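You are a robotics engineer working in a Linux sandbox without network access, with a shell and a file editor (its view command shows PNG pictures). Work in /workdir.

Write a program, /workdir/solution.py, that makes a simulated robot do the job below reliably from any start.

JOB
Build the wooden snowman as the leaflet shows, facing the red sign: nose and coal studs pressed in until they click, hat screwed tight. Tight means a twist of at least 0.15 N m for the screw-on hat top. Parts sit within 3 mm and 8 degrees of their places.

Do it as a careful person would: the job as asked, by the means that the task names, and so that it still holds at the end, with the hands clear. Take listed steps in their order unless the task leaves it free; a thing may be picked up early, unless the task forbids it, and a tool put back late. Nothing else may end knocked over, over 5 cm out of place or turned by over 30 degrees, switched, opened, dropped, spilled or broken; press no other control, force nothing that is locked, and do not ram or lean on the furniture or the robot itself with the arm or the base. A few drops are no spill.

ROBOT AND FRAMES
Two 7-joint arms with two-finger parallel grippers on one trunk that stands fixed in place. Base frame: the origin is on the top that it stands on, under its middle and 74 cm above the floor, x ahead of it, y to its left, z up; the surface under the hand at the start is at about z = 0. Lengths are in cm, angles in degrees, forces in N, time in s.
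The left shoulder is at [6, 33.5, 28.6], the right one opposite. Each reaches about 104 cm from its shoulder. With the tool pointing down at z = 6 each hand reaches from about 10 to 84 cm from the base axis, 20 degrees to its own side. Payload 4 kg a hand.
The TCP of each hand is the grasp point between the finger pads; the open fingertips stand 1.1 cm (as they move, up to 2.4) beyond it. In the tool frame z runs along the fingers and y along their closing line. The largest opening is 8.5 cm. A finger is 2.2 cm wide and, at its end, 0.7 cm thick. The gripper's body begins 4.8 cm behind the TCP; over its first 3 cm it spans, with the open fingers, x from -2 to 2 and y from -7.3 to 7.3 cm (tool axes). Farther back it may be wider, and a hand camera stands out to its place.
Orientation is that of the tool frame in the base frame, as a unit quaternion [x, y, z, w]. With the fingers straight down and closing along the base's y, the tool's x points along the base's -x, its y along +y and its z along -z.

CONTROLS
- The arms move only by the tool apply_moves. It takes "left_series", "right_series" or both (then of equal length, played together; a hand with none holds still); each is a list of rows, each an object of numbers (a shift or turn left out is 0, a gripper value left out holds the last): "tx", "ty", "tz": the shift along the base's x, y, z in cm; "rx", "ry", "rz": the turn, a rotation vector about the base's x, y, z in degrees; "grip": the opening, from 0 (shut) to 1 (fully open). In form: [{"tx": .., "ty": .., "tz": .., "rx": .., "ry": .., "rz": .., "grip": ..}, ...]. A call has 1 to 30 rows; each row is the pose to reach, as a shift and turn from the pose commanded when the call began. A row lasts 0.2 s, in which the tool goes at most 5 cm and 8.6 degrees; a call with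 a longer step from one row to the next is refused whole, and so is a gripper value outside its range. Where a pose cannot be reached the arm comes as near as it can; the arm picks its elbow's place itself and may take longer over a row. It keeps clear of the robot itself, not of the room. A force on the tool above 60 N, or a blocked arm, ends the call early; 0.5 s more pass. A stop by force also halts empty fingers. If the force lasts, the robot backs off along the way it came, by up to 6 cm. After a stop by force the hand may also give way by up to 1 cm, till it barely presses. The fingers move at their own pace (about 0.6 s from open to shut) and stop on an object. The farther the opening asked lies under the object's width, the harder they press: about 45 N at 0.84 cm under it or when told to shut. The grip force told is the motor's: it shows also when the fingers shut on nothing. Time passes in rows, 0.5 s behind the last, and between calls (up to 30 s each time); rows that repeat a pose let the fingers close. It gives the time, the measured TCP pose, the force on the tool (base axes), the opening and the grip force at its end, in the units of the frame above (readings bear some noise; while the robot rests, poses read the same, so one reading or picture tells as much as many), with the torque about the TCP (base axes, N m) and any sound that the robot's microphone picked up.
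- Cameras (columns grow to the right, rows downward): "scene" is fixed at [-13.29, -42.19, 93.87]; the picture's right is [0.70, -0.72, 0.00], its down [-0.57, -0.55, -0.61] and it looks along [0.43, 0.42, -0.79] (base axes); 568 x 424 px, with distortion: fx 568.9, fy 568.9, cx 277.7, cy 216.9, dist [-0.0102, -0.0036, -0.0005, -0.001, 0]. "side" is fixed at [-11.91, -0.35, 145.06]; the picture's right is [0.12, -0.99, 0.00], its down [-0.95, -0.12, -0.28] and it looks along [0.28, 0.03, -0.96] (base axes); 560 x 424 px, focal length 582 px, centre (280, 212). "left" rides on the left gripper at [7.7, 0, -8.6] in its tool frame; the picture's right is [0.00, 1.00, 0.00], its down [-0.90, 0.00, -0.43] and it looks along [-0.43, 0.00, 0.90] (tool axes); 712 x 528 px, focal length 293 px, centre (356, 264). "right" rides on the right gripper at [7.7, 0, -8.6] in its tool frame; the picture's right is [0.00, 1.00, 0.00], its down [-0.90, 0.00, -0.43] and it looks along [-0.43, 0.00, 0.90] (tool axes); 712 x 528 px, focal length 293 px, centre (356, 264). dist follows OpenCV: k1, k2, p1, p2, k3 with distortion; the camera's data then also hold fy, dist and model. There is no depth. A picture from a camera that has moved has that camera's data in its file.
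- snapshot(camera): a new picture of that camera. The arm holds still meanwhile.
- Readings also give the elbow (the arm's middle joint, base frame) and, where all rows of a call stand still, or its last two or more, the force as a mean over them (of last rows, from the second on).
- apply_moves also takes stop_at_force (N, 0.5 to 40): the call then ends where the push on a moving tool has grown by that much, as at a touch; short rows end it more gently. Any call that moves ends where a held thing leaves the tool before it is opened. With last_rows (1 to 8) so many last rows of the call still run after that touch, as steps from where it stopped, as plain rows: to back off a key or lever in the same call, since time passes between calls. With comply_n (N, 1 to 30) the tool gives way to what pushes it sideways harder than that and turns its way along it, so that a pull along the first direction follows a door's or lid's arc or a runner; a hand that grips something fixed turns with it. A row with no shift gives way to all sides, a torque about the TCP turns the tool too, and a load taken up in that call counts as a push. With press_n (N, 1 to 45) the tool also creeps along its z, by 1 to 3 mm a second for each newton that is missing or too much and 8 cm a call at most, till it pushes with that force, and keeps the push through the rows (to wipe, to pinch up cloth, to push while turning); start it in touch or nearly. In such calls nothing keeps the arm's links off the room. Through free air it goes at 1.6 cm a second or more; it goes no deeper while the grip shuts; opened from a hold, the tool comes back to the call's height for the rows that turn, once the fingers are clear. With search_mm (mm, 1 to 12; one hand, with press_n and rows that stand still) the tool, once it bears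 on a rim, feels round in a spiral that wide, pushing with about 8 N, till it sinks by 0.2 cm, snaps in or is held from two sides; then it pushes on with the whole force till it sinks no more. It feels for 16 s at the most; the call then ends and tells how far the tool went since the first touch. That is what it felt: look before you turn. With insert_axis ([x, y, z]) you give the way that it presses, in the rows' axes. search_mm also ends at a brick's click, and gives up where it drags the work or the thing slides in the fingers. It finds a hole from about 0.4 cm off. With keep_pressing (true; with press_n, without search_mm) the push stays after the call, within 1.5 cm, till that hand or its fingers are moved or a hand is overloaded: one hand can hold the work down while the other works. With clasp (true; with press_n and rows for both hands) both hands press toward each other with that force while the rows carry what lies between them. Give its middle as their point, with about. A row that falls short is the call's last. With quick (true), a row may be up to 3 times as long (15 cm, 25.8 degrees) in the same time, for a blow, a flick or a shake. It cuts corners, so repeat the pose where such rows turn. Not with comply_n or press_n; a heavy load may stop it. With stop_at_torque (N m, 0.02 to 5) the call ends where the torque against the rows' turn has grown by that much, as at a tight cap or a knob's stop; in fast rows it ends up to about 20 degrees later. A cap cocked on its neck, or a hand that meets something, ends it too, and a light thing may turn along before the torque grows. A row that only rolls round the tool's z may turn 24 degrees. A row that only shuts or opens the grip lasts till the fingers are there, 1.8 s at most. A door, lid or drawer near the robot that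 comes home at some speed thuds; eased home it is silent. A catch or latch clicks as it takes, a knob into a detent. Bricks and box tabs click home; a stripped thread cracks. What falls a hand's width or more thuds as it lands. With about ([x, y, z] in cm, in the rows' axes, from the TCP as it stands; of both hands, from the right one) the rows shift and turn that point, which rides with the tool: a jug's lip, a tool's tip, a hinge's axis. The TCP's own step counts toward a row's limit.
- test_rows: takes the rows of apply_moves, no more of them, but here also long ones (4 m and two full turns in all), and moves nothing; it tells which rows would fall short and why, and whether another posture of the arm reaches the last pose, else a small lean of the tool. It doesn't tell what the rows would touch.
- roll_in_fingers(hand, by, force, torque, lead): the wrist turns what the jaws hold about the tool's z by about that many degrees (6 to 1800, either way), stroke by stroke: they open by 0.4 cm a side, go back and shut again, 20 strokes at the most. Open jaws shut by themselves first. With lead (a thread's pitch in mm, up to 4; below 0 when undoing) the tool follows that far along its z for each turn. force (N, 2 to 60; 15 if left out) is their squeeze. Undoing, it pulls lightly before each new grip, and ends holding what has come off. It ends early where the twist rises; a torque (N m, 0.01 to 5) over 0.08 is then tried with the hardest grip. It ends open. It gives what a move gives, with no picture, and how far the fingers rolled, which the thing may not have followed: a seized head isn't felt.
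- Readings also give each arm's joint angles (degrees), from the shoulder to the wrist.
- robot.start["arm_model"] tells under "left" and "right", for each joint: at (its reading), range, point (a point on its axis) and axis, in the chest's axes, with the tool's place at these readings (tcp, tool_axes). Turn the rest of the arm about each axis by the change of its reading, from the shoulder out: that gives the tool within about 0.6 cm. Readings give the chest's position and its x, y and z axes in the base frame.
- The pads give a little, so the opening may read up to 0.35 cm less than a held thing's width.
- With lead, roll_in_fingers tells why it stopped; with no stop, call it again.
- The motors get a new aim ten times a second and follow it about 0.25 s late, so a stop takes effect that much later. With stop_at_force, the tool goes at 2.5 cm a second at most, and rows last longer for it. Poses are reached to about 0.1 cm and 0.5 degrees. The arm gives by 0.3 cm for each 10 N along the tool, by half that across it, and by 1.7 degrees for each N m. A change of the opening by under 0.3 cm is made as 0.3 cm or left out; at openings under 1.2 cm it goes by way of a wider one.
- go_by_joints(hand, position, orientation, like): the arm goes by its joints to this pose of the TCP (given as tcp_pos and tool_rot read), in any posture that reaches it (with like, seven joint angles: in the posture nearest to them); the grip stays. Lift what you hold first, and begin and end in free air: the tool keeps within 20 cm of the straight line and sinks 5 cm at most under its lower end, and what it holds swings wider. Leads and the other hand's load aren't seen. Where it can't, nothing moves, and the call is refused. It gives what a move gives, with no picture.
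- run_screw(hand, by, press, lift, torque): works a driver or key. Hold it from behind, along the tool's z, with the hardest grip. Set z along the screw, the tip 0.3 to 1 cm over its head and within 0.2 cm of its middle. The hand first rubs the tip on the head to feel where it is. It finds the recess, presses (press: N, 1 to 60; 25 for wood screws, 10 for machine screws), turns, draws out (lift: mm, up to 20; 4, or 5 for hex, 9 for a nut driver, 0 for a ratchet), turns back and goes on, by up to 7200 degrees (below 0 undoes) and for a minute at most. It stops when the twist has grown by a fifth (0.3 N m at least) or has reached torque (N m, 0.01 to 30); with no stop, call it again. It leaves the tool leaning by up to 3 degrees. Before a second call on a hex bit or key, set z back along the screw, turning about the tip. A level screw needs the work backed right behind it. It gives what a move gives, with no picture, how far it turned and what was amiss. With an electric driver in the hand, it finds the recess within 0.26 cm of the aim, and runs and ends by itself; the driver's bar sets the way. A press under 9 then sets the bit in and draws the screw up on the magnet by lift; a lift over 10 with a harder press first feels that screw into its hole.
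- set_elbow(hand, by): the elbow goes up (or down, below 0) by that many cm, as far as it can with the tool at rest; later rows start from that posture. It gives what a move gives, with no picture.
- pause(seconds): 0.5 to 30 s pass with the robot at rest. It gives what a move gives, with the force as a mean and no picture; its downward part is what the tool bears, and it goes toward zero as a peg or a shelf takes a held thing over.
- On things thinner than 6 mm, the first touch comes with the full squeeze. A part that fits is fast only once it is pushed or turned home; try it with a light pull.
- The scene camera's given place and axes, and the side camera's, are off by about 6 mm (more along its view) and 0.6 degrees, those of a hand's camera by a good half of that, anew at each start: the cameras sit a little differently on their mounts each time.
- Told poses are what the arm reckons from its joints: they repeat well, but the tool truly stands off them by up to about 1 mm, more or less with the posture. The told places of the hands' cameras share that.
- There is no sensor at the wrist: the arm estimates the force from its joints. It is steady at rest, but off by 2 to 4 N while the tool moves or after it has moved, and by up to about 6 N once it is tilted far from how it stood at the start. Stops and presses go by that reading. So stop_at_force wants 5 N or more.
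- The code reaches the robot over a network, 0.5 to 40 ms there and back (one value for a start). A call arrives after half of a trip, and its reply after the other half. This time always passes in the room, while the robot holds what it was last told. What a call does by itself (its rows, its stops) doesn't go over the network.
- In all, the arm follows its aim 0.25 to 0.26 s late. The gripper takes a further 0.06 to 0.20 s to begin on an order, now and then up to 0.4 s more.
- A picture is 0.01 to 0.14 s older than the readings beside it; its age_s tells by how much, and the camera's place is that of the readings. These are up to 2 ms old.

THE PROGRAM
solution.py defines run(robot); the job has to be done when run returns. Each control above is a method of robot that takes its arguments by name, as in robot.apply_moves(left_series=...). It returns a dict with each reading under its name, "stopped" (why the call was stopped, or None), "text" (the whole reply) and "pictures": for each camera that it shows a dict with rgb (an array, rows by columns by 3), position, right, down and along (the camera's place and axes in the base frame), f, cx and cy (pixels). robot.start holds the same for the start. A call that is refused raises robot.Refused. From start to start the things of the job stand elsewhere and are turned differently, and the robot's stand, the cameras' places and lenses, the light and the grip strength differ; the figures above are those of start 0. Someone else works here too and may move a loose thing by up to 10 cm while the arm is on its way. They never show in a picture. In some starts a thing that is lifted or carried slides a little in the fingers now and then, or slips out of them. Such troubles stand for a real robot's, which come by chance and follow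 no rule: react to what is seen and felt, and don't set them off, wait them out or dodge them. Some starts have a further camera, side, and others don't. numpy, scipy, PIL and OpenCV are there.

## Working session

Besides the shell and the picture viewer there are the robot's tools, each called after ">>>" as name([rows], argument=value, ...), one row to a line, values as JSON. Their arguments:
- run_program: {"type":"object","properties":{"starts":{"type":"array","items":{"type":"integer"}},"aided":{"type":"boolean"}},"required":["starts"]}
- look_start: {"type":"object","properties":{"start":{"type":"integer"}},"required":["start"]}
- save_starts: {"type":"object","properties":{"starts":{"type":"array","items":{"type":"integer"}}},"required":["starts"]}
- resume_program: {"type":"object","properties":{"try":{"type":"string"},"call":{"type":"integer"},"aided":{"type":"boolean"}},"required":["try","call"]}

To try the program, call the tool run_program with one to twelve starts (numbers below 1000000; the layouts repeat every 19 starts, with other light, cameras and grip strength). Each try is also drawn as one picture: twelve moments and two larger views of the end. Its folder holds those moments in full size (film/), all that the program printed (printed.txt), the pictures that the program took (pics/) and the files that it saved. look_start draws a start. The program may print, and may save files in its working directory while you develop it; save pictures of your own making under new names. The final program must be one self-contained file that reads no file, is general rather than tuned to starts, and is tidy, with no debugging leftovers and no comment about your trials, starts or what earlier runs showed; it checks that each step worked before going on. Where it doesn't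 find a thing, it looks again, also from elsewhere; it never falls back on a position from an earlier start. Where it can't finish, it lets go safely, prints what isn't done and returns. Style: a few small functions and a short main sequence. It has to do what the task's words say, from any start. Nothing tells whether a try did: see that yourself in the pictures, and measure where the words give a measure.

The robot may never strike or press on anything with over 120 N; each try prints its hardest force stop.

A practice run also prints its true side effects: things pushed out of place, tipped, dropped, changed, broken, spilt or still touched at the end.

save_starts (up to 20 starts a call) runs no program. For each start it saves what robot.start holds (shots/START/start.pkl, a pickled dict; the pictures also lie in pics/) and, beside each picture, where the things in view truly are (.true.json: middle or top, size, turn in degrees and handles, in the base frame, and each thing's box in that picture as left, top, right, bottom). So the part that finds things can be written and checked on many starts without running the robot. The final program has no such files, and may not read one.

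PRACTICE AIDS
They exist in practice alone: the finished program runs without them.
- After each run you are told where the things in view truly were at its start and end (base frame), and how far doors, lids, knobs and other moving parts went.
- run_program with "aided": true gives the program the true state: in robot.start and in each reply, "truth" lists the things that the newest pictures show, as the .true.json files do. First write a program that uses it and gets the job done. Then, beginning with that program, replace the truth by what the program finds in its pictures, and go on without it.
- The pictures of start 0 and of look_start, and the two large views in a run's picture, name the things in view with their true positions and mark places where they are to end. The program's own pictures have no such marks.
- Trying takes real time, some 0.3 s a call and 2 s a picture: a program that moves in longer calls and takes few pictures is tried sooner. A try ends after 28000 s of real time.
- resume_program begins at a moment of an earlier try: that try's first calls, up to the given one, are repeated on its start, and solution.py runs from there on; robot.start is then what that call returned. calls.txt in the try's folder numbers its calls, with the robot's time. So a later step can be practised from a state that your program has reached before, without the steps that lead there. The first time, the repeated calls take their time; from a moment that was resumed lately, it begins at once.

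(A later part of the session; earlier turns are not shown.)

>>> run_program(starts=[312,313,314,315,316,317,318,319,320,321,322,323], aided=true)

```text
start 312: the program ran to its end; ended at 2059 s after 998 calls; force stops 0; side effects: sm broom is still touched; picture: runs/026_start312/film.png
truly, at the start (base frame, cm): snowman stand middle [13.6, 10.9, 9.3], turned 84.0 degrees; big snowball middle [19.7, 25.6, 2.7], turned -45.0 degrees; middle snowball middle [21.7, 34.7, 2.3], turned -80.0 degrees; snowman head middle [29.8, 26.5, 1.9], turned -45.0 degrees; knitted scarf ring middle [28.2, 5.7, 0.5], turned 17.0 degrees; top hat brim middle [21.3, -2.6, 0.6], turned 24.0 degrees; twig arm middle [35.3, -3.5, 3.5], turned 8.0 degrees; twig arm middle [36.0, -8.5, 3.5], turned 8.0 degrees; little fir tree middle [40.3, 4.3, 3.6], turned 155.0 degrees; toy broom middle [37.5, -19.4, 4.8], turned -82.0 degrees; screw-on hat top middle [7.5, -13.7, 1.2], turned 120.0 degrees; carrot nose middle [39.5, 11.3, 0.6], turned 70.0 degrees; coal stud middle [13.4, -4.8, 0.7], turned -81.0 degrees; coal stud middle [31.5, 11.2, 0.7], turned -36.0 degrees; snowman leaflet middle [55.0, 14.4, 13.3], turned -87.0 degrees; peg board middle [33.6, -11.8, 0.9], turned -82.0 degrees
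truly, at the end (base frame, cm): snowman stand middle [29.6, 19.8, 9.3], turned 119.0 degrees; big snowball middle [29.6, 19.8, 4.5], turned -71.0 degrees; middle snowball middle [29.6, 19.8, 9.4], turned -71.0 degrees; snowman head middle [29.6, 19.8, 14.4], turned -70.0 degrees; knitted scarf ring middle [29.5, 19.8, 12.1], turned 44.0 degrees; top hat brim middle [29.6, 19.8, 16.8], turned 90.0 degrees; twig arm middle [35.3, -3.5, 3.5], turned 8.0 degrees; twig arm middle [36.0, -8.5, 3.5], turned 8.0 degrees; little fir tree middle [40.3, 4.3, 3.6], turned 155.0 degrees; toy broom middle [29.8, 14.4, 8.9], turned 131.0 degrees; screw-on hat top middle [29.6, 19.8, 18.6], turned 6.0 degrees; carrot nose middle [26.9, 18.9, 14.4], turned -70.0 degrees; coal stud middle [26.9, 18.9, 4.5], turned -71.0 degrees; coal stud middle [27.3, 19.0, 9.4], turned -71.0 degrees; snowman leaflet middle [55.0, 14.4, 13.3], turned -87.0 degrees; peg board middle [33.6, -11.8, 0.9], turned -82.0 degrees
stud1: the part slipped out of the fingers
stud2: the stud could not be gripped as it lay
nose: the nose did not go in
nose: the nose has shifted in the fingers
nose: the nose has shifted in the fingers
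nose: the nose has shifted in the fingers
broom: the broom did not go in
broom: the broom did not go in
broom: the broom did not go in
broom: there is no way to put the broom down
broom: there is no way to put the broom down
broom: there is no way to put the broom down
broom: there is no way to put the broom down
broom: there is no way to put the broom down
broom: there is no way to put the broom down
broom: there is no way to put the broom down
there is no way to put the broom down
there is no way to put the broom down
there is no way to put the broom down
there is no way to put the broom down
not done: broom, tree, twig1, twig2

start 313: the program ran to its end; ended at 1602 s after 721 calls; force stops 0; side effects: none; picture: runs/026_start313/film.png
truly, at the start (base frame, cm): snowman stand middle [33.0, 7.1, 9.3], turned -174.0 degrees; big snowball middle [18.5, 11.8, 2.7], turned -85.0 degrees; middle snowball middle [20.2, 25.7, 2.3], turned -126.0 degrees; snowman head middle [36.9, 24.7, 1.9], turned -54.0 degrees; knitted scarf ring middle [44.5, 33.6, 0.5], turned -110.0 degrees; top hat brim middle [16.6, 4.2, 0.6], turned -78.0 degrees; twig arm middle [44.7, -9.8, 3.5], turned 0.0 degrees; twig arm middle [44.8, -14.8, 3.5], turned 0.0 degrees; little fir tree middle [30.4, -19.2, 3.6], turned -26.0 degrees; toy broom middle [44.8, -25.8, 4.8], turned -90.0 degrees; screw-on hat top middle [16.0, -10.0, 1.2], turned 15.0 degrees; carrot nose middle [28.1, -5.5, 0.6], turned 95.0 degrees; coal stud middle [33.9, -32.3, 0.7], turned -142.0 degrees; coal stud middle [43.9, -4.3, 0.7], turned -58.0 degrees; snowman leaflet middle [61.1, 4.2, 13.3], turned -91.0 degrees; peg board middle [42.0, -17.8, 0.9], turned -90.0 degrees
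truly, at the end (base frame, cm): snowman stand middle [31.8, 10.1, 9.3], turned -70.0 degrees; big snowball middle [31.9, 10.1, 4.5], turned -68.0 degrees; middle snowball middle [31.9, 10.1, 9.4], turned -69.0 degrees; snowman head middle [31.9, 10.1, 14.4], turned -70.0 degrees; knitted scarf ring middle [31.9, 10.1, 12.1], turned 46.0 degrees; top hat brim middle [31.9, 10.1, 16.8], turned 152.0 degrees; twig arm middle [44.7, -9.8, 3.5], turned 0.0 degrees; twig arm middle [44.8, -14.8, 3.5], turned 0.0 degrees; little fir tree middle [30.4, -19.2, 3.6], turned -26.0 degrees; toy broom middle [44.8, -25.8, 4.8], turned -90.0 degrees; screw-on hat top middle [31.8, 10.1, 18.6], turned -89.0 degrees; carrot nose middle [28.1, -5.5, 0.6], turned 95.0 degrees; coal stud middle [28.2, 10.4, 2.8], turned -47.0 degrees; coal stud middle [29.3, 9.0, 4.5], turned -68.0 degrees
stud2: the fingers missed the stud
stud2: not where it should be: stud2
stud2: the stud is not in sight
stud2: the stud is not in sight
stud2: the stud is not in sight
stud2: the stud is not in sight
stud2: the stud is not in sight
stud2: the stud is not in sight
stud2: the stud is not in sight
stud2: the stud is not in sight
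not done: stud2, nose, broom, tree, twig1, twig2

start 314: the program ran to its end; ended at 1724 s after 780 calls; force stops 0; side effects: none; picture: runs/026_start314/film.png
truly, at the start (base frame, cm): snowman stand middle [26.9, 13.1, 9.3], turned -4.0 degrees; big snowball middle [21.5, 27.3, 2.7], turned -83.0 degrees; middle snowball middle [29.7, 33.8, 2.3], turned -95.0 degrees; snowman head middle [32.3, 25.5, 1.9], turned -62.0 degrees; knitted scarf ring middle [12.5, 26.1, 0.5], turned -7.0 degrees; top hat brim middle [10.1, -1.6, 0.6], turned -41.0 degrees; twig arm middle [35.4, -6.3, 3.5], turned -4.0 degrees; twig arm middle [35.1, -11.3, 3.5], turned -4.0 degrees; little fir tree middle [17.9, -19.5, 3.6], turned 63.0 degrees; toy broom middle [34.3, -22.3, 4.8], turned -94.0 degrees; screw-on hat top middle [8.0, 8.8, 1.2], turned -165.0 degrees; carrot nose middle [46.7, -17.1, 0.6], turned -128.0 degrees; coal stud middle [37.0, 6.8, 0.7], turned -63.0 degrees; coal stud middle [17.2, 15.6, 0.7], turned 95.0 degrees; snowman leaflet middle [52.9, 18.8, 13.3], turned -96.0 degrees; wood paint pot middle [58.5, 48.6, 3.1], turned -65.0 degrees
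truly, at the end (base frame, cm): snowman stand middle [47.1, -15.5, 4.5], turned 161.0 degrees; big snowball middle [45.2, -11.3, 5.9], turned 159.0 degrees; middle snowball middle [47.1, -15.6, 4.4], turned 146.0 degrees; snowman head middle [49.1, -20.0, 3.0], turned 143.0 degrees; knitted scarf ring middle [48.1, -18.0, 3.7], turned 38.0 degrees; top hat brim middle [50.0, -22.1, 2.2], turned 40.0 degrees; twig arm middle [33.4, -6.9, 3.5], turned -111.0 degrees; twig arm middle [33.7, -11.8, 3.5], turned 4.0 degrees; little fir tree middle [17.9, -19.5, 3.6], turned 63.0 degrees; toy broom middle [34.1, -22.9, 4.8], turned -88.0 degrees; screw-on hat top middle [50.7, -23.6, 1.7], turned 96.0 degrees; carrot nose middle [46.7, -17.1, 0.6], turned -128.0 degrees; coal stud middle [42.8, -12.7, 6.7], turned -90.0 degrees; coal stud middle [43.5, -36.5, 0.7], turned -110.0 degrees; carousel pillar middle [37.5, -76.0, 7.1], turned -90.0 degrees
stud2: the stud did not go in
stud2: not where it should be: hat
hat: not where it should be: stand, brim, twig1, stud1
stand: not where it should be: twig2
hat: the hat is not in sight
big: not where it should be: stud1
stud1: the stud is not in sight
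stud1: the stud is not in sight
stud1: the stud is not in sight
big: there is no way to turn the big ball
big: there is no way to turn the big ball
big: there is no way to turn the big ball
big: there is no way to turn the big ball
big: there is no way to turn the big ball
big: there is no way to turn the big ball
big: there is no way to turn the big ball
big: there is no way to turn the big ball
big: there is no way to turn the big ball
not done: big, middle, head, hat, stud1, stud2, nose, broom, tree, twig1, twig2

start 315: the program ran to its end; ended at 1356 s after 638 calls; force stops 0; side effects: none; picture: runs/026_start315/film.png
truly, at the start (base frame, cm): snowman stand middle [22.6, 11.4, 9.3], turned 20.0 degrees; big snowball middle [20.0, 26.3, 2.7], turned -92.0 degrees; middle snowball middle [19.8, 35.1, 2.3], turned -94.0 degrees; snowman head middle [43.8, 28.2, 1.9], turned -68.0 degrees; knitted scarf ring middle [45.0, 11.1, 0.5], turned 12.0 degrees; top hat brim middle [38.6, 19.4, 0.6], turned 14.0 degrees; twig arm middle [42.4, -5.7, 3.5], turned -3.0 degrees; twig arm middle [42.1, -10.7, 3.5], turned -3.0 degrees; little fir tree middle [37.1, 2.4, 3.6], turned -158.0 degrees; toy broom middle [41.5, -21.6, 4.8], turned -93.0 degrees; screw-on hat top middle [38.5, 10.8, 1.2], turned -83.0 degrees; carrot nose middle [17.0, -12.2, 0.6], turned 127.0 degrees; coal stud middle [20.1, 0.4, 0.7], turned 0.0 degrees; coal stud middle [40.4, -29.7, 0.7], turned 7.0 degrees; peg board middle [39.1, -13.5, 0.9], turned -93.0 degrees; snowman leaflet middle [60.9, 10.2, 13.3], turned -88.0 degrees
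truly, at the end (base frame, cm): snowman stand middle [25.9, 14.1, 9.3], turned -70.0 degrees; big snowball middle [26.0, 14.1, 4.5], turned -70.0 degrees; middle snowball middle [25.9, 14.1, 9.4], turned -70.0 degrees; snowman head middle [25.9, 14.2, 14.4], turned -70.0 degrees; knitted scarf ring middle [25.9, 14.1, 12.1], turned -4.0 degrees; top hat brim middle [25.9, 14.2, 16.8], turned -26.0 degrees; twig arm middle [42.4, -5.7, 3.5], turned -3.0 degrees; twig arm middle [42.1, -10.7, 3.5], turned -3.0 degrees; little fir tree middle [37.1, 2.4, 3.6], turned -158.0 degrees; toy broom middle [41.5, -21.6, 4.8], turned -93.0 degrees; screw-on hat top middle [25.9, 14.1, 18.6], turned 111.0 degrees; carrot nose middle [17.0, -12.2, 0.6], turned 127.0 degrees; coal stud middle [16.6, -1.8, 0.7], turned 68.0 degrees; coal stud middle [24.8, -10.1, 0.7], turned 179.0 degrees
not done: stud1, stud2, nose, broom, tree, twig1, twig2

start 316: the program ran to its end; ended at 572 s after 222 calls; force stops 0; side effects: none; picture: runs/026_start316/film.png
truly, at the start (base frame, cm): snowman stand middle [23.6, -4.3, 9.3], turned -55.0 degrees; big snowball middle [27.8, 11.9, 2.7], turned -86.0 degrees; middle snowball middle [27.5, 21.2, 2.3], turned -108.0 degrees; snowman head middle [43.7, 10.0, 1.9], turned -92.0 degrees; knitted scarf ring middle [38.3, -8.7, 0.5], turned -78.0 degrees; top hat brim middle [20.7, -24.4, 0.6], turned -45.0 degrees; twig arm middle [44.7, -17.0, 3.5], turned 2.0 degrees; twig arm middle [44.8, -22.0, 3.5], turned 2.0 degrees; little fir tree middle [31.4, -21.9, 3.6], turned 41.0 degrees; toy broom middle [45.1, -33.0, 4.8], turned -88.0 degrees; screw-on hat top middle [57.0, -29.8, 1.2], turned 130.0 degrees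; carrot nose middle [21.8, -33.1, 0.6], turned 150.0 degrees; coal stud middle [40.0, -2.9, 0.7], turned -48.0 degrees; coal stud middle [46.5, -1.5, 0.7], turned 51.0 degrees; snowman leaflet middle [60.7, -0.9, 13.3], turned -94.0 degrees; peg board middle [42.1, -25.1, 0.9], turned -88.0 degrees
truly, at the end (base frame, cm): snowman stand middle [31.9, 6.9, 9.3], turned -70.0 degrees; big snowball middle [66.5, 27.7, 2.9], turned 171.0 degrees; middle snowball middle [27.5, 21.2, 2.3], turned -108.0 degrees; snowman head middle [43.7, 10.0, 1.9], turned -92.0 degrees; knitted scarf ring middle [38.3, -8.7, 0.5], turned -78.0 degrees; top hat brim middle [20.7, -24.4, 0.6], turned -45.0 degrees; twig arm middle [44.7, -17.0, 3.5], turned 2.0 degrees; twig arm middle [44.8, -22.0, 3.5], turned 2.0 degrees; little fir tree middle [31.4, -21.9, 3.6], turned 41.0 degrees; toy broom middle [45.1, -33.0, 4.8], turned -88.0 degrees; screw-on hat top middle [57.0, -29.8, 1.2], turned 130.0 degrees; carrot nose middle [21.8, -33.1, 0.6], turned 150.0 degrees; coal stud middle [40.0, -2.9, 0.7], turned -48.0 degrees; coal stud middle [46.5, -1.5, 0.7], turned 51.0 degrees
big: the part slipped out of the fingers
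big: not where it should be: big
big: there is no way to get at the big
big: there is no way to get at the big
big: there is no way to get at the big
big: there is no way to get at the big
not done: big, middle, scarf, head, brim, hat, stud1, stud2, nose, broom, tree, twig1, twig2

start 317: the program ran to its end; ended at 1658 s after 843 calls; force stops 0; side effects: none; picture: runs/026_start317/film.png
truly, at the start (base frame, cm): snowman stand middle [23.3, 14.0, 9.3], turned -89.0 degrees; big snowball middle [37.6, 17.7, 2.7], turned -91.0 degrees; middle snowball middle [20.7, 35.3, 2.3], turned -114.0 degrees; snowman head middle [39.2, 26.5, 1.9], turned -80.0 degrees; knitted scarf ring middle [11.7, 43.7, 0.5], turned 91.0 degrees; top hat brim middle [24.9, -2.3, 0.6], turned 18.0 degrees; twig arm middle [41.0, 1.1, 3.5], turned -4.0 degrees; twig arm middle [40.7, -3.9, 3.5], turned -4.0 degrees; little fir tree middle [22.3, -13.5, 3.6], turned 8.0 degrees; toy broom middle [39.9, -14.9, 4.8], turned -94.0 degrees; screw-on hat top middle [41.2, 7.9, 1.2], turned -15.0 degrees; carrot nose middle [28.4, -10.2, 0.6], turned 50.0 degrees; coal stud middle [45.2, 17.6, 0.7], turned 154.0 degrees; coal stud middle [18.5, -3.5, 0.7], turned 28.0 degrees; snowman leaflet middle [59.1, 13.2, 13.3], turned -87.0 degrees; peg board middle [37.7, -6.7, 0.9], turned -94.0 degrees
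truly, at the end (base frame, cm): snowman stand middle [32.1, 16.2, 9.3], turned -69.0 degrees; big snowball middle [32.1, 16.3, 4.5], turned -67.0 degrees; middle snowball middle [32.1, 16.3, 9.4], turned -69.0 degrees; snowman head middle [32.1, 16.2, 14.4], turned -72.0 degrees; knitted scarf ring middle [32.1, 16.2, 12.1], turned 89.0 degrees; top hat brim middle [32.1, 16.2, 16.8], turned -44.0 degrees; twig arm middle [30.8, 19.5, 11.7], turned 8.0 degrees; twig arm middle [33.3, 13.0, 11.7], turned -147.0 degrees; little fir tree middle [30.8, 21.2, 4.2], turned 142.0 degrees; toy broom middle [32.4, 11.0, 4.9], turned 127.0 degrees; screw-on hat top middle [32.1, 16.2, 18.6], turned -22.0 degrees; carrot nose middle [29.4, 15.3, 14.4], turned -72.0 degrees; coal stud middle [29.9, 15.4, 9.4], turned -69.0 degrees; coal stud middle [29.5, 15.2, 4.5], turned -67.0 degrees; peg board middle [37.6, -6.7, 0.9], turned -94.0 degrees
nose: the nose did not click
nose: the nose did not click
the snowman is built

start 318: the program ran to its end; ended at 1752 s after 792 calls; force stops 0; side effects: none; picture: runs/026_start318/film.png
truly, at the start (base frame, cm): snowman stand middle [26.3, -1.4, 9.3], turned -88.0 degrees; big snowball middle [22.7, 12.4, 2.7], turned -61.0 degrees; middle snowball middle [28.6, 28.9, 2.3], turned -132.0 degrees; snowman head middle [34.4, 14.3, 1.9], turned -81.0 degrees; knitted scarf ring middle [13.6, 17.1, 0.5], turned 60.0 degrees; top hat brim middle [0.1, -20.7, 0.6], turned -86.0 degrees; twig arm middle [35.2, -16.2, 3.5], turned 6.0 degrees; twig arm middle [35.7, -21.2, 3.5], turned 6.0 degrees; little fir tree middle [46.3, -34.5, 3.6], turned 61.0 degrees; toy broom middle [36.9, -32.1, 4.8],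 turned -84.0 degrees; screw-on hat top middle [37.6, -3.0, 1.2], turned -11.0 degrees; carrot nose middle [11.1, -6.8, 0.6], turned 144.0 degrees; coal stud middle [10.9, -19.4, 0.7], turned 117.0 degrees; coal stud middle [21.5, -11.4, 0.7], turned -28.0 degrees; snowman leaflet middle [54.6, 9.9, 13.3], turned -97.0 degrees; peg board middle [33.2, -24.4, 0.9], turned -84.0 degrees
truly, at the end (base frame, cm): snowman stand middle [32.3, 13.5, 9.3], turned -74.0 degrees; big snowball middle [32.3, 13.5, 4.5], turned -73.0 degrees; middle snowball middle [32.3, 13.6, 9.4], turned -74.0 degrees; snowman head middle [32.4, 13.5, 14.4], turned -74.0 degrees; knitted scarf ring middle [32.2, 13.5, 12.1], turned 136.0 degrees; top hat brim middle [32.3, 13.5, 16.8], turned 17.0 degrees; twig arm middle [35.2, -16.2, 3.5], turned 6.0 degrees; twig arm middle [35.7, -21.2, 3.5], turned 6.0 degrees; little fir tree middle [46.3, -34.5, 3.6], turned 61.0 degrees; toy broom middle [36.9, -32.1, 4.8], turned -84.0 degrees; screw-on hat top middle [32.3, 13.5, 18.6], turned 138.0 degrees; carrot nose middle [11.1, -6.8, 0.6], turned 144.0 degrees; coal stud middle [10.9, -19.4, 0.7], turned 117.0 degrees; coal stud middle [28.1, 14.5, 2.9], turned 103.0 degrees
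stud1: not where it should be: stud1
stud1: the stud is not in sight
stud1: the stud is not in sight
stud1: the stud is not in sight
stud1: the stud is not in sight
stud1: the stud is not in sight
stud1: the stud is not in sight
stud1: the stud is not in sight
stud1: the stud is not in sight
stud1: the stud is not in sight
not done: stud1, stud2, nose, broom, tree, twig1, twig2

start 319: the program ran to its end; ended at 1741 s after 920 calls; force stops 0; side effects: none; picture: runs/026_start319/film.png
truly, at the start (base frame, cm): snowman stand middle [34.2, -4.1, 9.3], turned -89.0 degrees; big snowball middle [19.3, 4.3, 2.7], turned -70.0 degrees; middle snowball middle [21.1, 20.2, 2.3], turned -72.0 degrees; snowman head middle [32.4, 14.8, 1.9], turned -92.0 degrees; knitted scarf ring middle [44.1, 20.3, 0.5], turned -32.0 degrees; top hat brim middle [18.0, -39.9, 0.6], turned -174.0 degrees; twig arm middle [42.2, -23.6, 3.5], turned 1.0 degrees; twig arm middle [42.3, -28.6, 3.5], turned 1.0 degrees; little fir tree middle [46.1, -9.6, 3.6], turned 23.0 degrees; toy broom middle [42.6, -39.6, 4.8], turned -89.0 degrees; screw-on hat top middle [28.5, -20.8, 1.2], turned 166.0 degrees; carrot nose middle [49.5, -33.8, 0.6], turned -130.0 degrees; coal stud middle [37.3, -13.9, 0.7], turned 90.0 degrees; coal stud middle [23.1, -14.2, 0.7], turned -170.0 degrees; peg board middle [39.6, -31.6, 0.9], turned -89.0 degrees; snowman leaflet middle [60.4, -2.9, 13.3], turned -91.0 degrees
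truly, at the end (base frame, cm): snowman stand middle [31.8, 13.0, 9.3], turned -70.0 degrees; big snowball middle [31.9, 13.0, 4.5], turned -68.0 degrees; middle snowball middle [31.8, 13.0, 9.4], turned -70.0 degrees; snowman head middle [31.8, 13.0, 14.4], turned -70.0 degrees; knitted scarf ring middle [31.7, 13.0, 12.1], turned -20.0 degrees; top hat brim middle [31.7, 13.0, 16.8], turned 169.0 degrees; twig arm middle [30.5, 16.2, 11.7], turned -15.0 degrees; twig arm middle [33.0, 9.7, 11.7], turned -2.0 degrees; little fir tree middle [30.6, 18.0, 4.2], turned -32.0 degrees; toy broom middle [32.0, 7.8, 4.9], turned -47.0 degrees; screw-on hat top middle [31.8, 13.0, 18.6], turned 26.0 degrees; carrot nose middle [29.0, 12.0, 14.4], turned -70.0 degrees; coal stud middle [29.2, 12.0, 4.5], turned -68.0 degrees; coal stud middle [29.5, 12.1, 9.4], turned -70.0 degrees; peg board middle [39.6, -31.6, 0.9], turned -89.0 degrees
stand: the stand is not in sight
the snowman is built

start 320: the program ran to its end; ended at 1956 s after 1006 calls; force stops 0; side effects: none; picture: runs/026_start320/film.png
truly, at the start (base frame, cm): snowman stand middle [34.7, 8.3, 9.3], turned -180.0 degrees; big snowball middle [27.5, 21.2, 2.7], turned -97.0 degrees; middle snowball middle [31.4, 29.6, 2.3], turned -81.0 degrees; snowman head middle [39.6, 22.7, 1.9], turned -68.0 degrees; knitted scarf ring middle [19.8, 31.5, 0.5], turned -68.0 degrees; top hat brim middle [17.0, 13.1, 0.6], turned 32.0 degrees; twig arm middle [39.0, -9.4, 3.5], turned -2.0 degrees; twig arm middle [38.8, -14.4, 3.5], turned -2.0 degrees; little fir tree middle [53.1, -24.2, 3.6], turned -119.0 degrees; toy broom middle [38.4, -25.4, 4.8], turned -92.0 degrees; screw-on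 hat top middle [12.6, -4.5, 1.2], turned 12.0 degrees; carrot nose middle [18.9, -17.0, 0.6], turned -146.0 degrees; coal stud middle [22.9, -12.4, 0.7], turned -85.0 degrees; coal stud middle [26.0, -10.8, 0.7], turned 23.0 degrees; peg board middle [35.9, -17.3, 0.9], turned -92.0 degrees; snowman leaflet middle [56.4, 5.2, 13.3], turned -81.0 degrees
truly, at the end (base frame, cm): snowman stand middle [31.8, 8.1, 9.3], turned -70.0 degrees; big snowball middle [31.9, 8.1, 4.5], turned -71.0 degrees; middle snowball middle [31.9, 8.1, 9.4], turned -70.0 degrees; snowman head middle [31.9, 8.1, 14.4], turned -70.0 degrees; knitted scarf ring middle [31.8, 8.1, 12.1], turned 26.0 degrees; top hat brim middle [31.8, 8.1, 16.8], turned 51.0 degrees; twig arm middle [33.1, 4.8, 11.7], turned -129.0 degrees; twig arm middle [30.6, 11.3, 11.7], turned -107.0 degrees; little fir tree middle [30.6, 13.1, 4.2], turned -151.0 degrees; toy broom middle [32.0, 2.9, 4.9], turned -162.0 degrees; screw-on hat top middle [31.8, 8.1, 18.6], turned -104.0 degrees; carrot nose middle [29.2, 7.1, 14.4], turned -70.0 degrees; coal stud middle [29.2, 7.2, 4.5], turned 109.0 degrees; coal stud middle [29.6, 7.2, 9.4], turned -70.0 degrees
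stud1: the stud could not be gripped as it lay
the snowman is built

start 321: the program ran to its end; ended at 2589 s after 1294 calls; force stops 0; side effects: none; picture: runs/026_start321/film.png
truly, at the start (base frame, cm): snowman stand middle [17.6, 12.3, 9.3], turned 81.0 degrees; big snowball middle [23.0, 25.7, 2.7], turned -74.0 degrees; middle snowball middle [17.3, 37.4, 2.3], turned -143.0 degrees; snowman head middle [41.3, 20.7, 1.9], turned -64.0 degrees; knitted scarf ring middle [30.5, 26.9, 0.5], turned 150.0 degrees; top hat brim middle [6.9, -12.7, 0.6], turned 78.0 degrees; twig arm middle [38.8, -7.3, 3.5], turned 2.0 degrees; twig arm middle [38.9, -12.3, 3.5], turned 2.0 degrees; little fir tree middle [32.0, 13.5, 3.6], turned -85.0 degrees; toy broom middle [39.3, -23.3, 4.8], turned -88.0 degrees; screw-on hat top middle [11.5, -5.3, 1.2], turned -65.0 degrees; carrot nose middle [33.7, 4.2, 0.6], turned -47.0 degrees; coal stud middle [39.7, 14.3, 0.7], turned 123.0 degrees; coal stud middle [17.1, -2.9, 0.7], turned -52.0 degrees; wood paint pot middle [58.5, 48.6, 3.1], turned -65.0 degrees; wood paint pot middle [61.0, 54.8, 3.1], turned -90.0 degrees
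truly, at the end (base frame, cm): snowman stand middle [33.7, 7.2, 9.3], turned -66.0 degrees; big snowball middle [33.7, 7.1, 4.5], turned -65.0 degrees; middle snowball middle [33.7, 7.1, 9.4], turned -64.0 degrees; snowman head middle [33.7, 7.2, 14.4], turned -66.0 degrees; knitted scarf ring middle [33.7, 7.2, 12.1], turned 144.0 degrees; top hat brim middle [33.7, 7.2, 16.8], turned 161.0 degrees; twig arm middle [35.2, 4.0, 11.7], turned -103.0 degrees; twig arm middle [32.2, 10.2, 11.7], turned -75.0 degrees; little fir tree middle [32.2, 12.0, 4.2], turned -80.0 degrees; toy broom middle [34.4, 1.8, 4.9], turned -111.0 degrees; screw-on hat top middle [33.7, 7.2, 18.6], turned -95.0 degrees; carrot nose middle [31.1, 6.0, 14.4], turned 114.0 degrees; coal stud middle [31.1, 5.9, 4.5], turned -65.0 degrees; coal stud middle [31.5, 6.1, 9.4], turned -64.0 degrees; carousel pillar middle [37.5, -76.0, 7.1], turned -90.0 degrees
big: the part slipped out of the fingers
big: the big is not in sight
big: the big did not go in
middle: the middle has shifted in the fingers
brim: the fingers missed the brim
nose: not where it should be: nose
nose: the nose could not be gripped as it lay
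nose: the nose did not go in
stand: not where it should be: broom
the snowman is built

start 322: the program ran to its end; ended at 1663 s after 844 calls; force stops 0; side effects: none; picture: runs/026_start322/film.png
truly, at the start (base frame, cm): snowman stand middle [24.8, 15.2, 9.3], turned -7.0 degrees; big snowball middle [25.8, 30.4, 2.7], turned -41.0 degrees; middle snowball middle [34.6, 45.2, 2.3], turned -139.0 degrees; snowman head middle [37.7, 24.4, 1.9], turned -88.0 degrees; knitted scarf ring middle [40.9, 34.4, 0.5], turned 34.0 degrees; top hat brim middle [23.2, -5.2, 0.6], turned -97.0 degrees; twig arm middle [37.6, -4.5, 3.5], turned -1.0 degrees; twig arm middle [37.5, -9.5, 3.5], turned -1.0 degrees; little fir tree middle [24.9, -18.4, 3.6], turned 52.0 degrees; toy broom middle [37.4, -20.5, 4.8], turned -91.0 degrees; screw-on hat top middle [46.6, -10.8, 1.2], turned -78.0 degrees; carrot nose middle [11.8, -0.2, 0.6], turned -37.0 degrees; coal stud middle [27.4, 3.3, 0.7], turned 78.0 degrees; coal stud middle [43.4, 12.7, 0.7], turned 47.0 degrees; peg board middle [34.7, -12.5, 0.9], turned -91.0 degrees; snowman leaflet middle [57.6, 14.5, 13.3], turned -94.0 degrees
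truly, at the end (base frame, cm): snowman stand middle [30.9, 12.9, 9.3], turned -67.0 degrees; big snowball middle [30.9, 13.0, 4.5], turned -67.0 degrees; middle snowball middle [30.9, 13.0, 9.4], turned -67.0 degrees; snowman head middle [30.9, 12.9, 14.4], turned -67.0 degrees; knitted scarf ring middle [30.9, 12.9, 12.1], turned 146.0 degrees; top hat brim middle [30.9, 13.0, 16.8], turned -22.0 degrees; twig arm middle [32.3, 9.8, 11.7], turned 52.0 degrees; twig arm middle [29.6, 16.2, 11.7], turned -2.0 degrees; little fir tree middle [29.4, 17.9, 4.2], turned 156.0 degrees; toy broom middle [31.3, 7.5, 4.9], turned -112.0 degrees; screw-on hat top middle [30.9, 12.9, 18.6], turned -117.0 degrees; carrot nose middle [28.2, 11.8, 14.4], turned -67.0 degrees; coal stud middle [28.3, 11.9, 4.5], turned -67.0 degrees; coal stud middle [28.7, 12.0, 9.4], turned -67.0 degrees
tree: there is no free way for the left arm
the snowman is built

start 323: the program ran to its end; ended at 1933 s after 986 calls; force stops 0; side effects: none; picture: runs/026_start323/film.png
truly, at the start (base frame, cm): snowman stand middle [15.4, -8.4, 9.3], turned 102.0 degrees; big snowball middle [26.8, 9.9, 2.7], turned -97.0 degrees; middle snowball middle [27.1, 29.1, 2.3], turned -137.0 degrees; snowman head middle [39.6, 25.8, 1.9], turned -46.0 degrees; knitted scarf ring middle [30.4, 44.7, 0.5], turned -5.0 degrees; top hat brim middle [17.3, 7.6, 0.6], turned -154.0 degrees; twig arm middle [40.3, -9.9, 3.5], turned 2.0 degrees; twig arm middle [40.6, -14.9, 3.5], turned 2.0 degrees; little fir tree middle [30.2, -2.5, 3.6], turned 39.0 degrees; toy broom middle [41.0, -25.9, 4.8], turned -88.0 degrees; screw-on hat top middle [34.0, 12.4, 1.2], turned -43.0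 degrees; carrot nose middle [39.4, 17.3, 0.6], turned 86.0 degrees; coal stud middle [36.6, -3.9, 0.7], turned 93.0 degrees; coal stud middle [45.8, -32.2, 0.7], turned -94.0 degrees; peg board middle [37.9, -18.0, 0.9], turned -88.0 degrees; snowman leaflet middle [57.5, 5.5, 13.3], turned -92.0 degrees
truly, at the end (base frame, cm): snowman stand middle [29.1, 14.0, 9.3], turned -70.0 degrees; big snowball middle [29.1, 14.0, 4.5], turned -70.0 degrees; middle snowball middle [29.1, 14.0, 9.4], turned -69.0 degrees; snowman head middle [29.1, 14.0, 14.4], turned -69.0 degrees; knitted scarf ring middle [29.1, 14.0, 12.1], turned -24.0 degrees; top hat brim middle [29.1, 14.0, 16.8], turned -116.0 degrees; twig arm middle [30.3, 10.8, 11.7], turned -7.0 degrees; twig arm middle [27.9, 17.3, 11.7], turned -32.0 degrees; little fir tree middle [27.9, 19.0, 4.2], turned -111.0 degrees; toy broom middle [29.3, 8.8, 4.9], turned -157.0 degrees; screw-on hat top middle [29.1, 14.0, 18.6], turned -169.0 degrees; carrot nose middle [26.4, 13.0, 14.4], turned -69.0 degrees; coal stud middle [26.4, 13.0, 4.5], turned -70.0 degrees; coal stud middle [26.8, 13.2, 9.4], turned -69.0 degrees
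stand: not where it should be: stand
the snowman is built
```

```bash
cd /workdir; tail -qn1 runs/026_*/log.txt; f=runs/026_start314/log.txt; n=$(grep -n '>> fetch stud2' $f | head -1 | cut -d: -f1); sed -n "$n,+110p" $f | cut -c1-230
```

```text
cpu 234.24686205700002 real 3423.829050064087
cpu 150.09860246099998 real 2496.623548746109
cpu 186.10817009899998 real 2915.611065864563
cpu 125.692997425 real 2229.681587934494
cpu 145.476138701 real 813.1677470207214
cpu 123.289236321 real 2876.552211523056
cpu 161.188378277 real 2613.6004118919373
cpu 143.13929773 real 3014.131316423416
cpu 154.905220814 real 3121.2927656173706
cpu 212.892984128 real 3826.351101398468
cpu 139.74367031900002 real 2834.849501848221
cpu 166.93309805200002 real 3185.222747325897
>> fetch stud2
   plan stud2 [17.09 16.59  0.73] [26.23 13.44  9.49] ('right', 0.6, 'h', 2.3, 'tilt 90', 'cam', 'high') 0.3s
>> take stud2
   way to the stud right 0.6 z [-0.  0. -1.] x [ 0.09 -1.   -0.  ]
[459] 998s apply r [29.56  7.95  7.22] F [-3.2  0.1  2.8] w 2.87 [ 23  58  -1 122  87 -66  -1]    
   tree search
[460] 1001s go_by r [30.6   5.1  12.98] F [-3.3  0.5 -1.2] w 2.87 [ 18  57   3 116 100 -80  -4] dq 2   
[461] 1005s go_by r [24.77  9.48 33.94] F [-3.   0.5 -0.4] w 2.87 [ 35  23   9 110 109 -82 -58] dq 2   
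[462] 1008s go_by r [31.67 20.5  55.5 ] F [-2.3  0.7 -0.1] w 2.87 [ 35  22  -2 107  63 -80 -48] dq 4   
[463] 1011s go_by r [42.63 16.79 71.54] F [-1.7 -0.2 -0.6] w 2.87 [ 38  21 -11 104  17 -80 -39] dq 3   
[464] 1014s go_by r [53.42  6.85 71.44] F [-2.   1.1 -0.4] w 2.87 [ 41  20 -17 101 -28 -79 -31] dq 0   
[465] 1017s go_by r [55.24  0.94 56.3 ] F [-2.4  0.3 -0.5] w 2.87 [ 44  19 -25  97 -74 -78 -21] dq 1   
[466] 1020s go_by r [41.28  2.45 37.94] F [-3.3  1.  -0.9] w 2.87 [  45   18  -36   94 -119  -78  -12] dq 1   
[467] 1023s go_by r [13.73  6.12 30.94] F [-2.2  0.  -1.2] w 2.87 [  46   18  -47   91 -164  -77   -4] dq 1   
[468] 1025s go_by r [17.29 14.32 10.59] F [-2.5  0.9 -2.2] w 2.87 [  50   45  -44   94 -144  -57  -12] dq 1   
[469] look 83 right stud2
     refit head 0.11
     see leaflet  0 0.00 0.00 17 0.18
     see stud2 * 1 0.88 0.04 32 0.94
     err stud2[-0.02 -0.01  0.03]-0
[470] 1026s apply r [17.24 14.28  9.63] F [-2.8 -0.6  1. ] w 2.87 [  50   46  -44   94 -143  -55  -12]    
[471] 1030s apply r [17.2  14.29  2.52] F [-2.5  1.2  1.3] w 2.87 [  53   52  -39   97 -137  -47  -17] {'stop_at_force': 12}   
[472] 1031s apply r [17.25 14.31  2.55] F [-3.2  0.9  0.1] w 2.87 [  53   52  -39   98 -136  -46  -18]    
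[473] 1032s apply r [17.25 14.31  2.55] F [-2.9  1.2  0. ] w 1.35 [  53   52  -39   98 -136  -46  -18]    
[474] 1033s apply r [17.29 14.31  6.11] F [-2.   2.5 -2.3] w 1.35 [  52   49  -42   96 -139  -50  -15]    
>> insert stud2
   way to the place of the stud right 0.82 z [-0.3   0.91 -0.27] x [-0.95 -0.32 -0.  ]
   tree search
[475] 1042s go_by r [24.13  1.53  8.55] F [-3.   2.9 -0.1] w 1.35 [  51   40  -39  113 -126  -58  -22] dq 1   
[476] 1044s go_by r [25.59 -2.87 10.82] F [-2.8 -0.2 -0.6] w 1.35 [  38   31  -43  122 -128  -48  -13] dq 1   
[477] 1045s go_by r [26.08 -7.79 12.4 ] F [-4.4  2.1 -0.1] w 1.35 [  26   22  -45  132 -130  -37   -4] dq 1   
[478] 1046s go_by r [ 25.59 -12.89  13.18] F [-3.5  1.1  0.8] w 1.35 [  14   13  -48  141 -131  -27    5] dq 2   
[479] 1047s go_by r [25.13 -7.11 11.53] F [-3.6  0.3  0.6] w 1.35 [  16   18  -42  140 -128  -14   -5] dq 1   
[480] 1049s go_by r [24.6  -2.02 10.44] F [-3.9 -0.5  1.4] w 1.35 [  18   25  -36  139 -128   -1  -13] dq 1   
[481] 1050s go_by r [23.99  2.21  9.82] F [-3.4  1.   2. ] w 1.35 [  20   31  -30  138 -122   13  -26] dq 1   
[482] 1052s go_by r [23.58  5.56  9.5 ] F [-3.3  0.3  0.3] w 1.35 [  23   37  -22  137 -118   27  -35] dq 1   
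[483] 1053s go_by r [22.99  8.04  9.41] F [-4.2 -0.3  0.9] w 1.35 [  23   43  -19  136 -116   38  -44] dq 0   
[484] 1054s go_by r [22.57  9.56  9.52] F [-1.9 -0.1 -1. ] w 1.35 [  26   49  -12  135 -112   52  -55] dq 0   
[485] 1056s go_by r [22.13 10.21  9.69] F [-0.5  0.2  1.3] w 1.35 [  27   56   -7  134 -109   64  -65] dq 0   
[486] 1057s go_by r [21.85 10.05  9.98] F [-3.6  0.6  0.2] w 1.35 [  31   62    1  133 -105   79  -76] dq 1   
   way to look there left 0.48 z [-0.   -0.5  -0.87] x [ 0.    0.87 -0.5 ]
[487] 1060s go_by l [22.46 54.4  33.91] F [-0.8 -2.6  0.1] w 0.0 [-63  -5  -1 106  -9  81 -22] dq 0   
[488] 1061s go_by l [29.52 42.49 30.49] F [-1.6  0.8  0.6] w 0.0 [-43  -6   0 116 -18  74 -38] dq 0   
[489] 1063s go_by l [29.99 29.36 27.7 ] F [-0.3  0.5 -2.4] w 0.0 [-24  -8   0 125 -26  68 -53] dq 0   
[490] 1064s go_by l [24.59 18.41 25.12] F [ 1.4  0.5 -1.6] w 0.0 [ -4 -10   0 135 -35  61 -68] dq 0   
[491] look 84 left middle
     see leaflet  0 0.89 0.00 17 0.18
     see middle * 1 0.98 0.00 34 1.00
     err middle[ 0.02 -0.04  0.05]-0 stud2*[ 0.02 -0.    0.01]0
[492] look 85 right
     see leaflet  0 0.00 0.00 17 0.18
     err stud2*[-0.01 -0.08 -0.04]-1
[493] 1066s apply r [22.56 10.39  9.96] F [-2.5  1.7 -0.1] w 1.35 [  31   62    0  134 -109   80  -73]    
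[494] look 86 left middle
     see leaflet  0 0.89 0.00 17 0.18
     see middle * 1 0.98 0.00 34 1.00
     err middle[ 0.02 -0.04  0.05]-0 stud2*[ 0.02 -0.16 -0.07]1
[495] look 87 right
     see leaflet  0 0.00 0.00 17 0.18
     err stud2*[-0.02 -0.12 -0.07]1
[496] 1068s apply r [23.06 10.59  9.98] F [-2.5  1.4  1.6] w 1.35 [  31   61    0  134 -110   79  -74]    
>> hold_stand
   way to hold the stand left 0.8 z [-0.48 -0.57 -0.67] x [-0.43 -0.5   0.75]
[497] 1074s go_by l [28.35 22.97 15.85] F [-1.1 -0.4 -1.5] w 0.0 [-19  23 -18 124 -20  58  34] dq 0   
[498] 1080s go_by l [31.93 22.98  7.32] F [-1.3 -0.1 -1.3] w 0.0 [-37  55 -39 112  -3  56 134] dq 1   
[499] 1082s apply l [30.16 20.85  4.64] F [ 1.  -1.3 -1.5] w 0.0 [-34  58 -39 116  -2  48 134] {'stop_at_force': 8}   
[500] 1083s apply l [30.17 20.88  4.23] F [ 2.7 -0.6 28.1] w 0.0 [-34  60 -39 115  -2  49 134] {'press_n': 30}   
[501] look 88 left middle
     see leaflet  0 0.97 0.01 17 0.18
     see middle * 1 0.93 0.01 97 0.98
     err middle[ 0.02 -0.04  0.05]-0 stud2*[-0.   -0.14 -0.04]1
[502] look 89 right
     see leaflet  0 0.00 0.00 17 0.18
     err stud2*[-0.03 -0.12 -0.07]1
[503] 1085s apply r [23.7  10.73 10.  ] F [-2.8 -1.   1.6] w 1.35 [  30   61    0  132 -108   79  -77]    
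[504] 1087s apply r [24.52 11.09  9.95] F [-5.4  0.9 -1.8] w 1.35 [  30   61    1  130 -107   78  -78] {'stop_at_force': 8}  stopped in row 2 (right hand): the force on the tool changed by as much as was asked; the  
[505] 1101s apply r [25.75 11.05 10.39] F [-6.9 -1.  -3.2] w 1.35 [  28   62    0  126 -102   78  -83] {'press_n': 9, 'search_mm': 3.5} {'the right tool went since the first touch': [0.98, -0.09, 0.44]} stopped in row 3 (right han
[506] look 90 left
     refit stand 0.28 middle 0.09
     see stand  1 0.96 0.00 134 0.16
     see leaflet  0 0.97 0.01 17 0.18
     see big  1 0.92 0.00 92 0.21
     see middle  1 0.90 0.00 93 0.10
     err stand[-0.19 -0.52 -0.36]0 head[-0.1  -0.36  0.05]-1 brim[-0.07 -0.46  0.05]-3 hat[-0.08 -0.56 -0.02]-3 stud2*[0.24 0.45 0.36]-4
   offset [-0.39 -0.21 -0.31] 4.1
!! insert the stud did not go in
[507] 1103s apply l [30.07 20.8   4.85] F [ 1.1 -2.1 -2.4] w 0.0 [-34  59 -39 116  -2  49 133]    
[508] 1104s apply l [32.1  23.2   7.38] F [-0.9 -1.8 -4.7] w 0.0 [-37  56 -40 111  -2  57 134]    
[509] 1106s apply r [21.74  9.97 10.19] F [-4.7 -0.6 -2.1] w 1.35 [  28   64   -1  133 -105   80  -74]    
>> insert stud2
   way to the place of the stud right 0.82 z [-0.35  0.9  -0.27] x [-0.93 -0.36 -0.01]
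[510] 1110s go_by l [31.07 51.8  18.66] F [ 0.6 -3.2 -1.6] w 0.0 [-59  26 -18 104  -3  72  65] dq 0   
[511] 1114s go_by l [ 9.99 62.02 38.01] F [ 0.5 -2.5 -0.4] w 0.0 [-76  -3   6  96   0  87  -8] dq 6   
[512] 1115s go_by r [22.25  9.78 10.08] F [-3.9 -0.5 -2.9] w 1.35 [  27   62   -2  131 -102   77  -76] dq 1   
[513] 1116s go_by r [22.84  9.41 10.03] F [-4.   0.2 -0.7] w 1.35 [ 27  61  -1 129 -99  75 -79] dq 1   
   way to look there left 0.41 z [ 0.13 -0.48 -0.87] x [-0.22  0.84 -0.5 ]
[514] 1119s go_by l [23.02 54.08 34.14] F [-1.9 -0.2 -0.8] w 0.0 [-66  -6  -4 107 -10  79 -26] dq 4   
[515] 1120s go_by l [30.06 41.48 30.9 ] F [-1.9  0.  -0.2] w 0.0 [-40 -10   0 118 -18  71 -47] dq 0   
[516] 1122s go_by l [29.99 28.13 28.05] F [ 1.  -1.6 -2.2] w 0.0 [-19 -14   0 129 -27  63 -66] dq 0   
[517] 1124s go_by l [23.9  17.66 25.17] F [ 0.   0.3 -0.4] w 0.0 [  1 -18   0 140 -36  55 -86] dq 0   
[518] look 91 left middle
     refit stand 0.08 big 0.05 middle 0.11 head 0.12 brim 0.10 scarf 0.12 hat 0.09 stud1 0.00
     see stand  1 0.52 0.29 191 0.09
     see leaflet  0 0.88 0.00 17 0.18
     see big  1 0.41 0.00 40 0.07
     see middle * 1 0.40 0.25 33 0.21
     see head  1 0.23 0.73 41 0.17
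     see brim  1 0.21 0.62 48 0.15
     see scarf  1 0.10 0.63 27 0.00
     see hat  1 0.07 0.72 30 0.20
     see stud1  1 0.01 0.00 17 0.00
```

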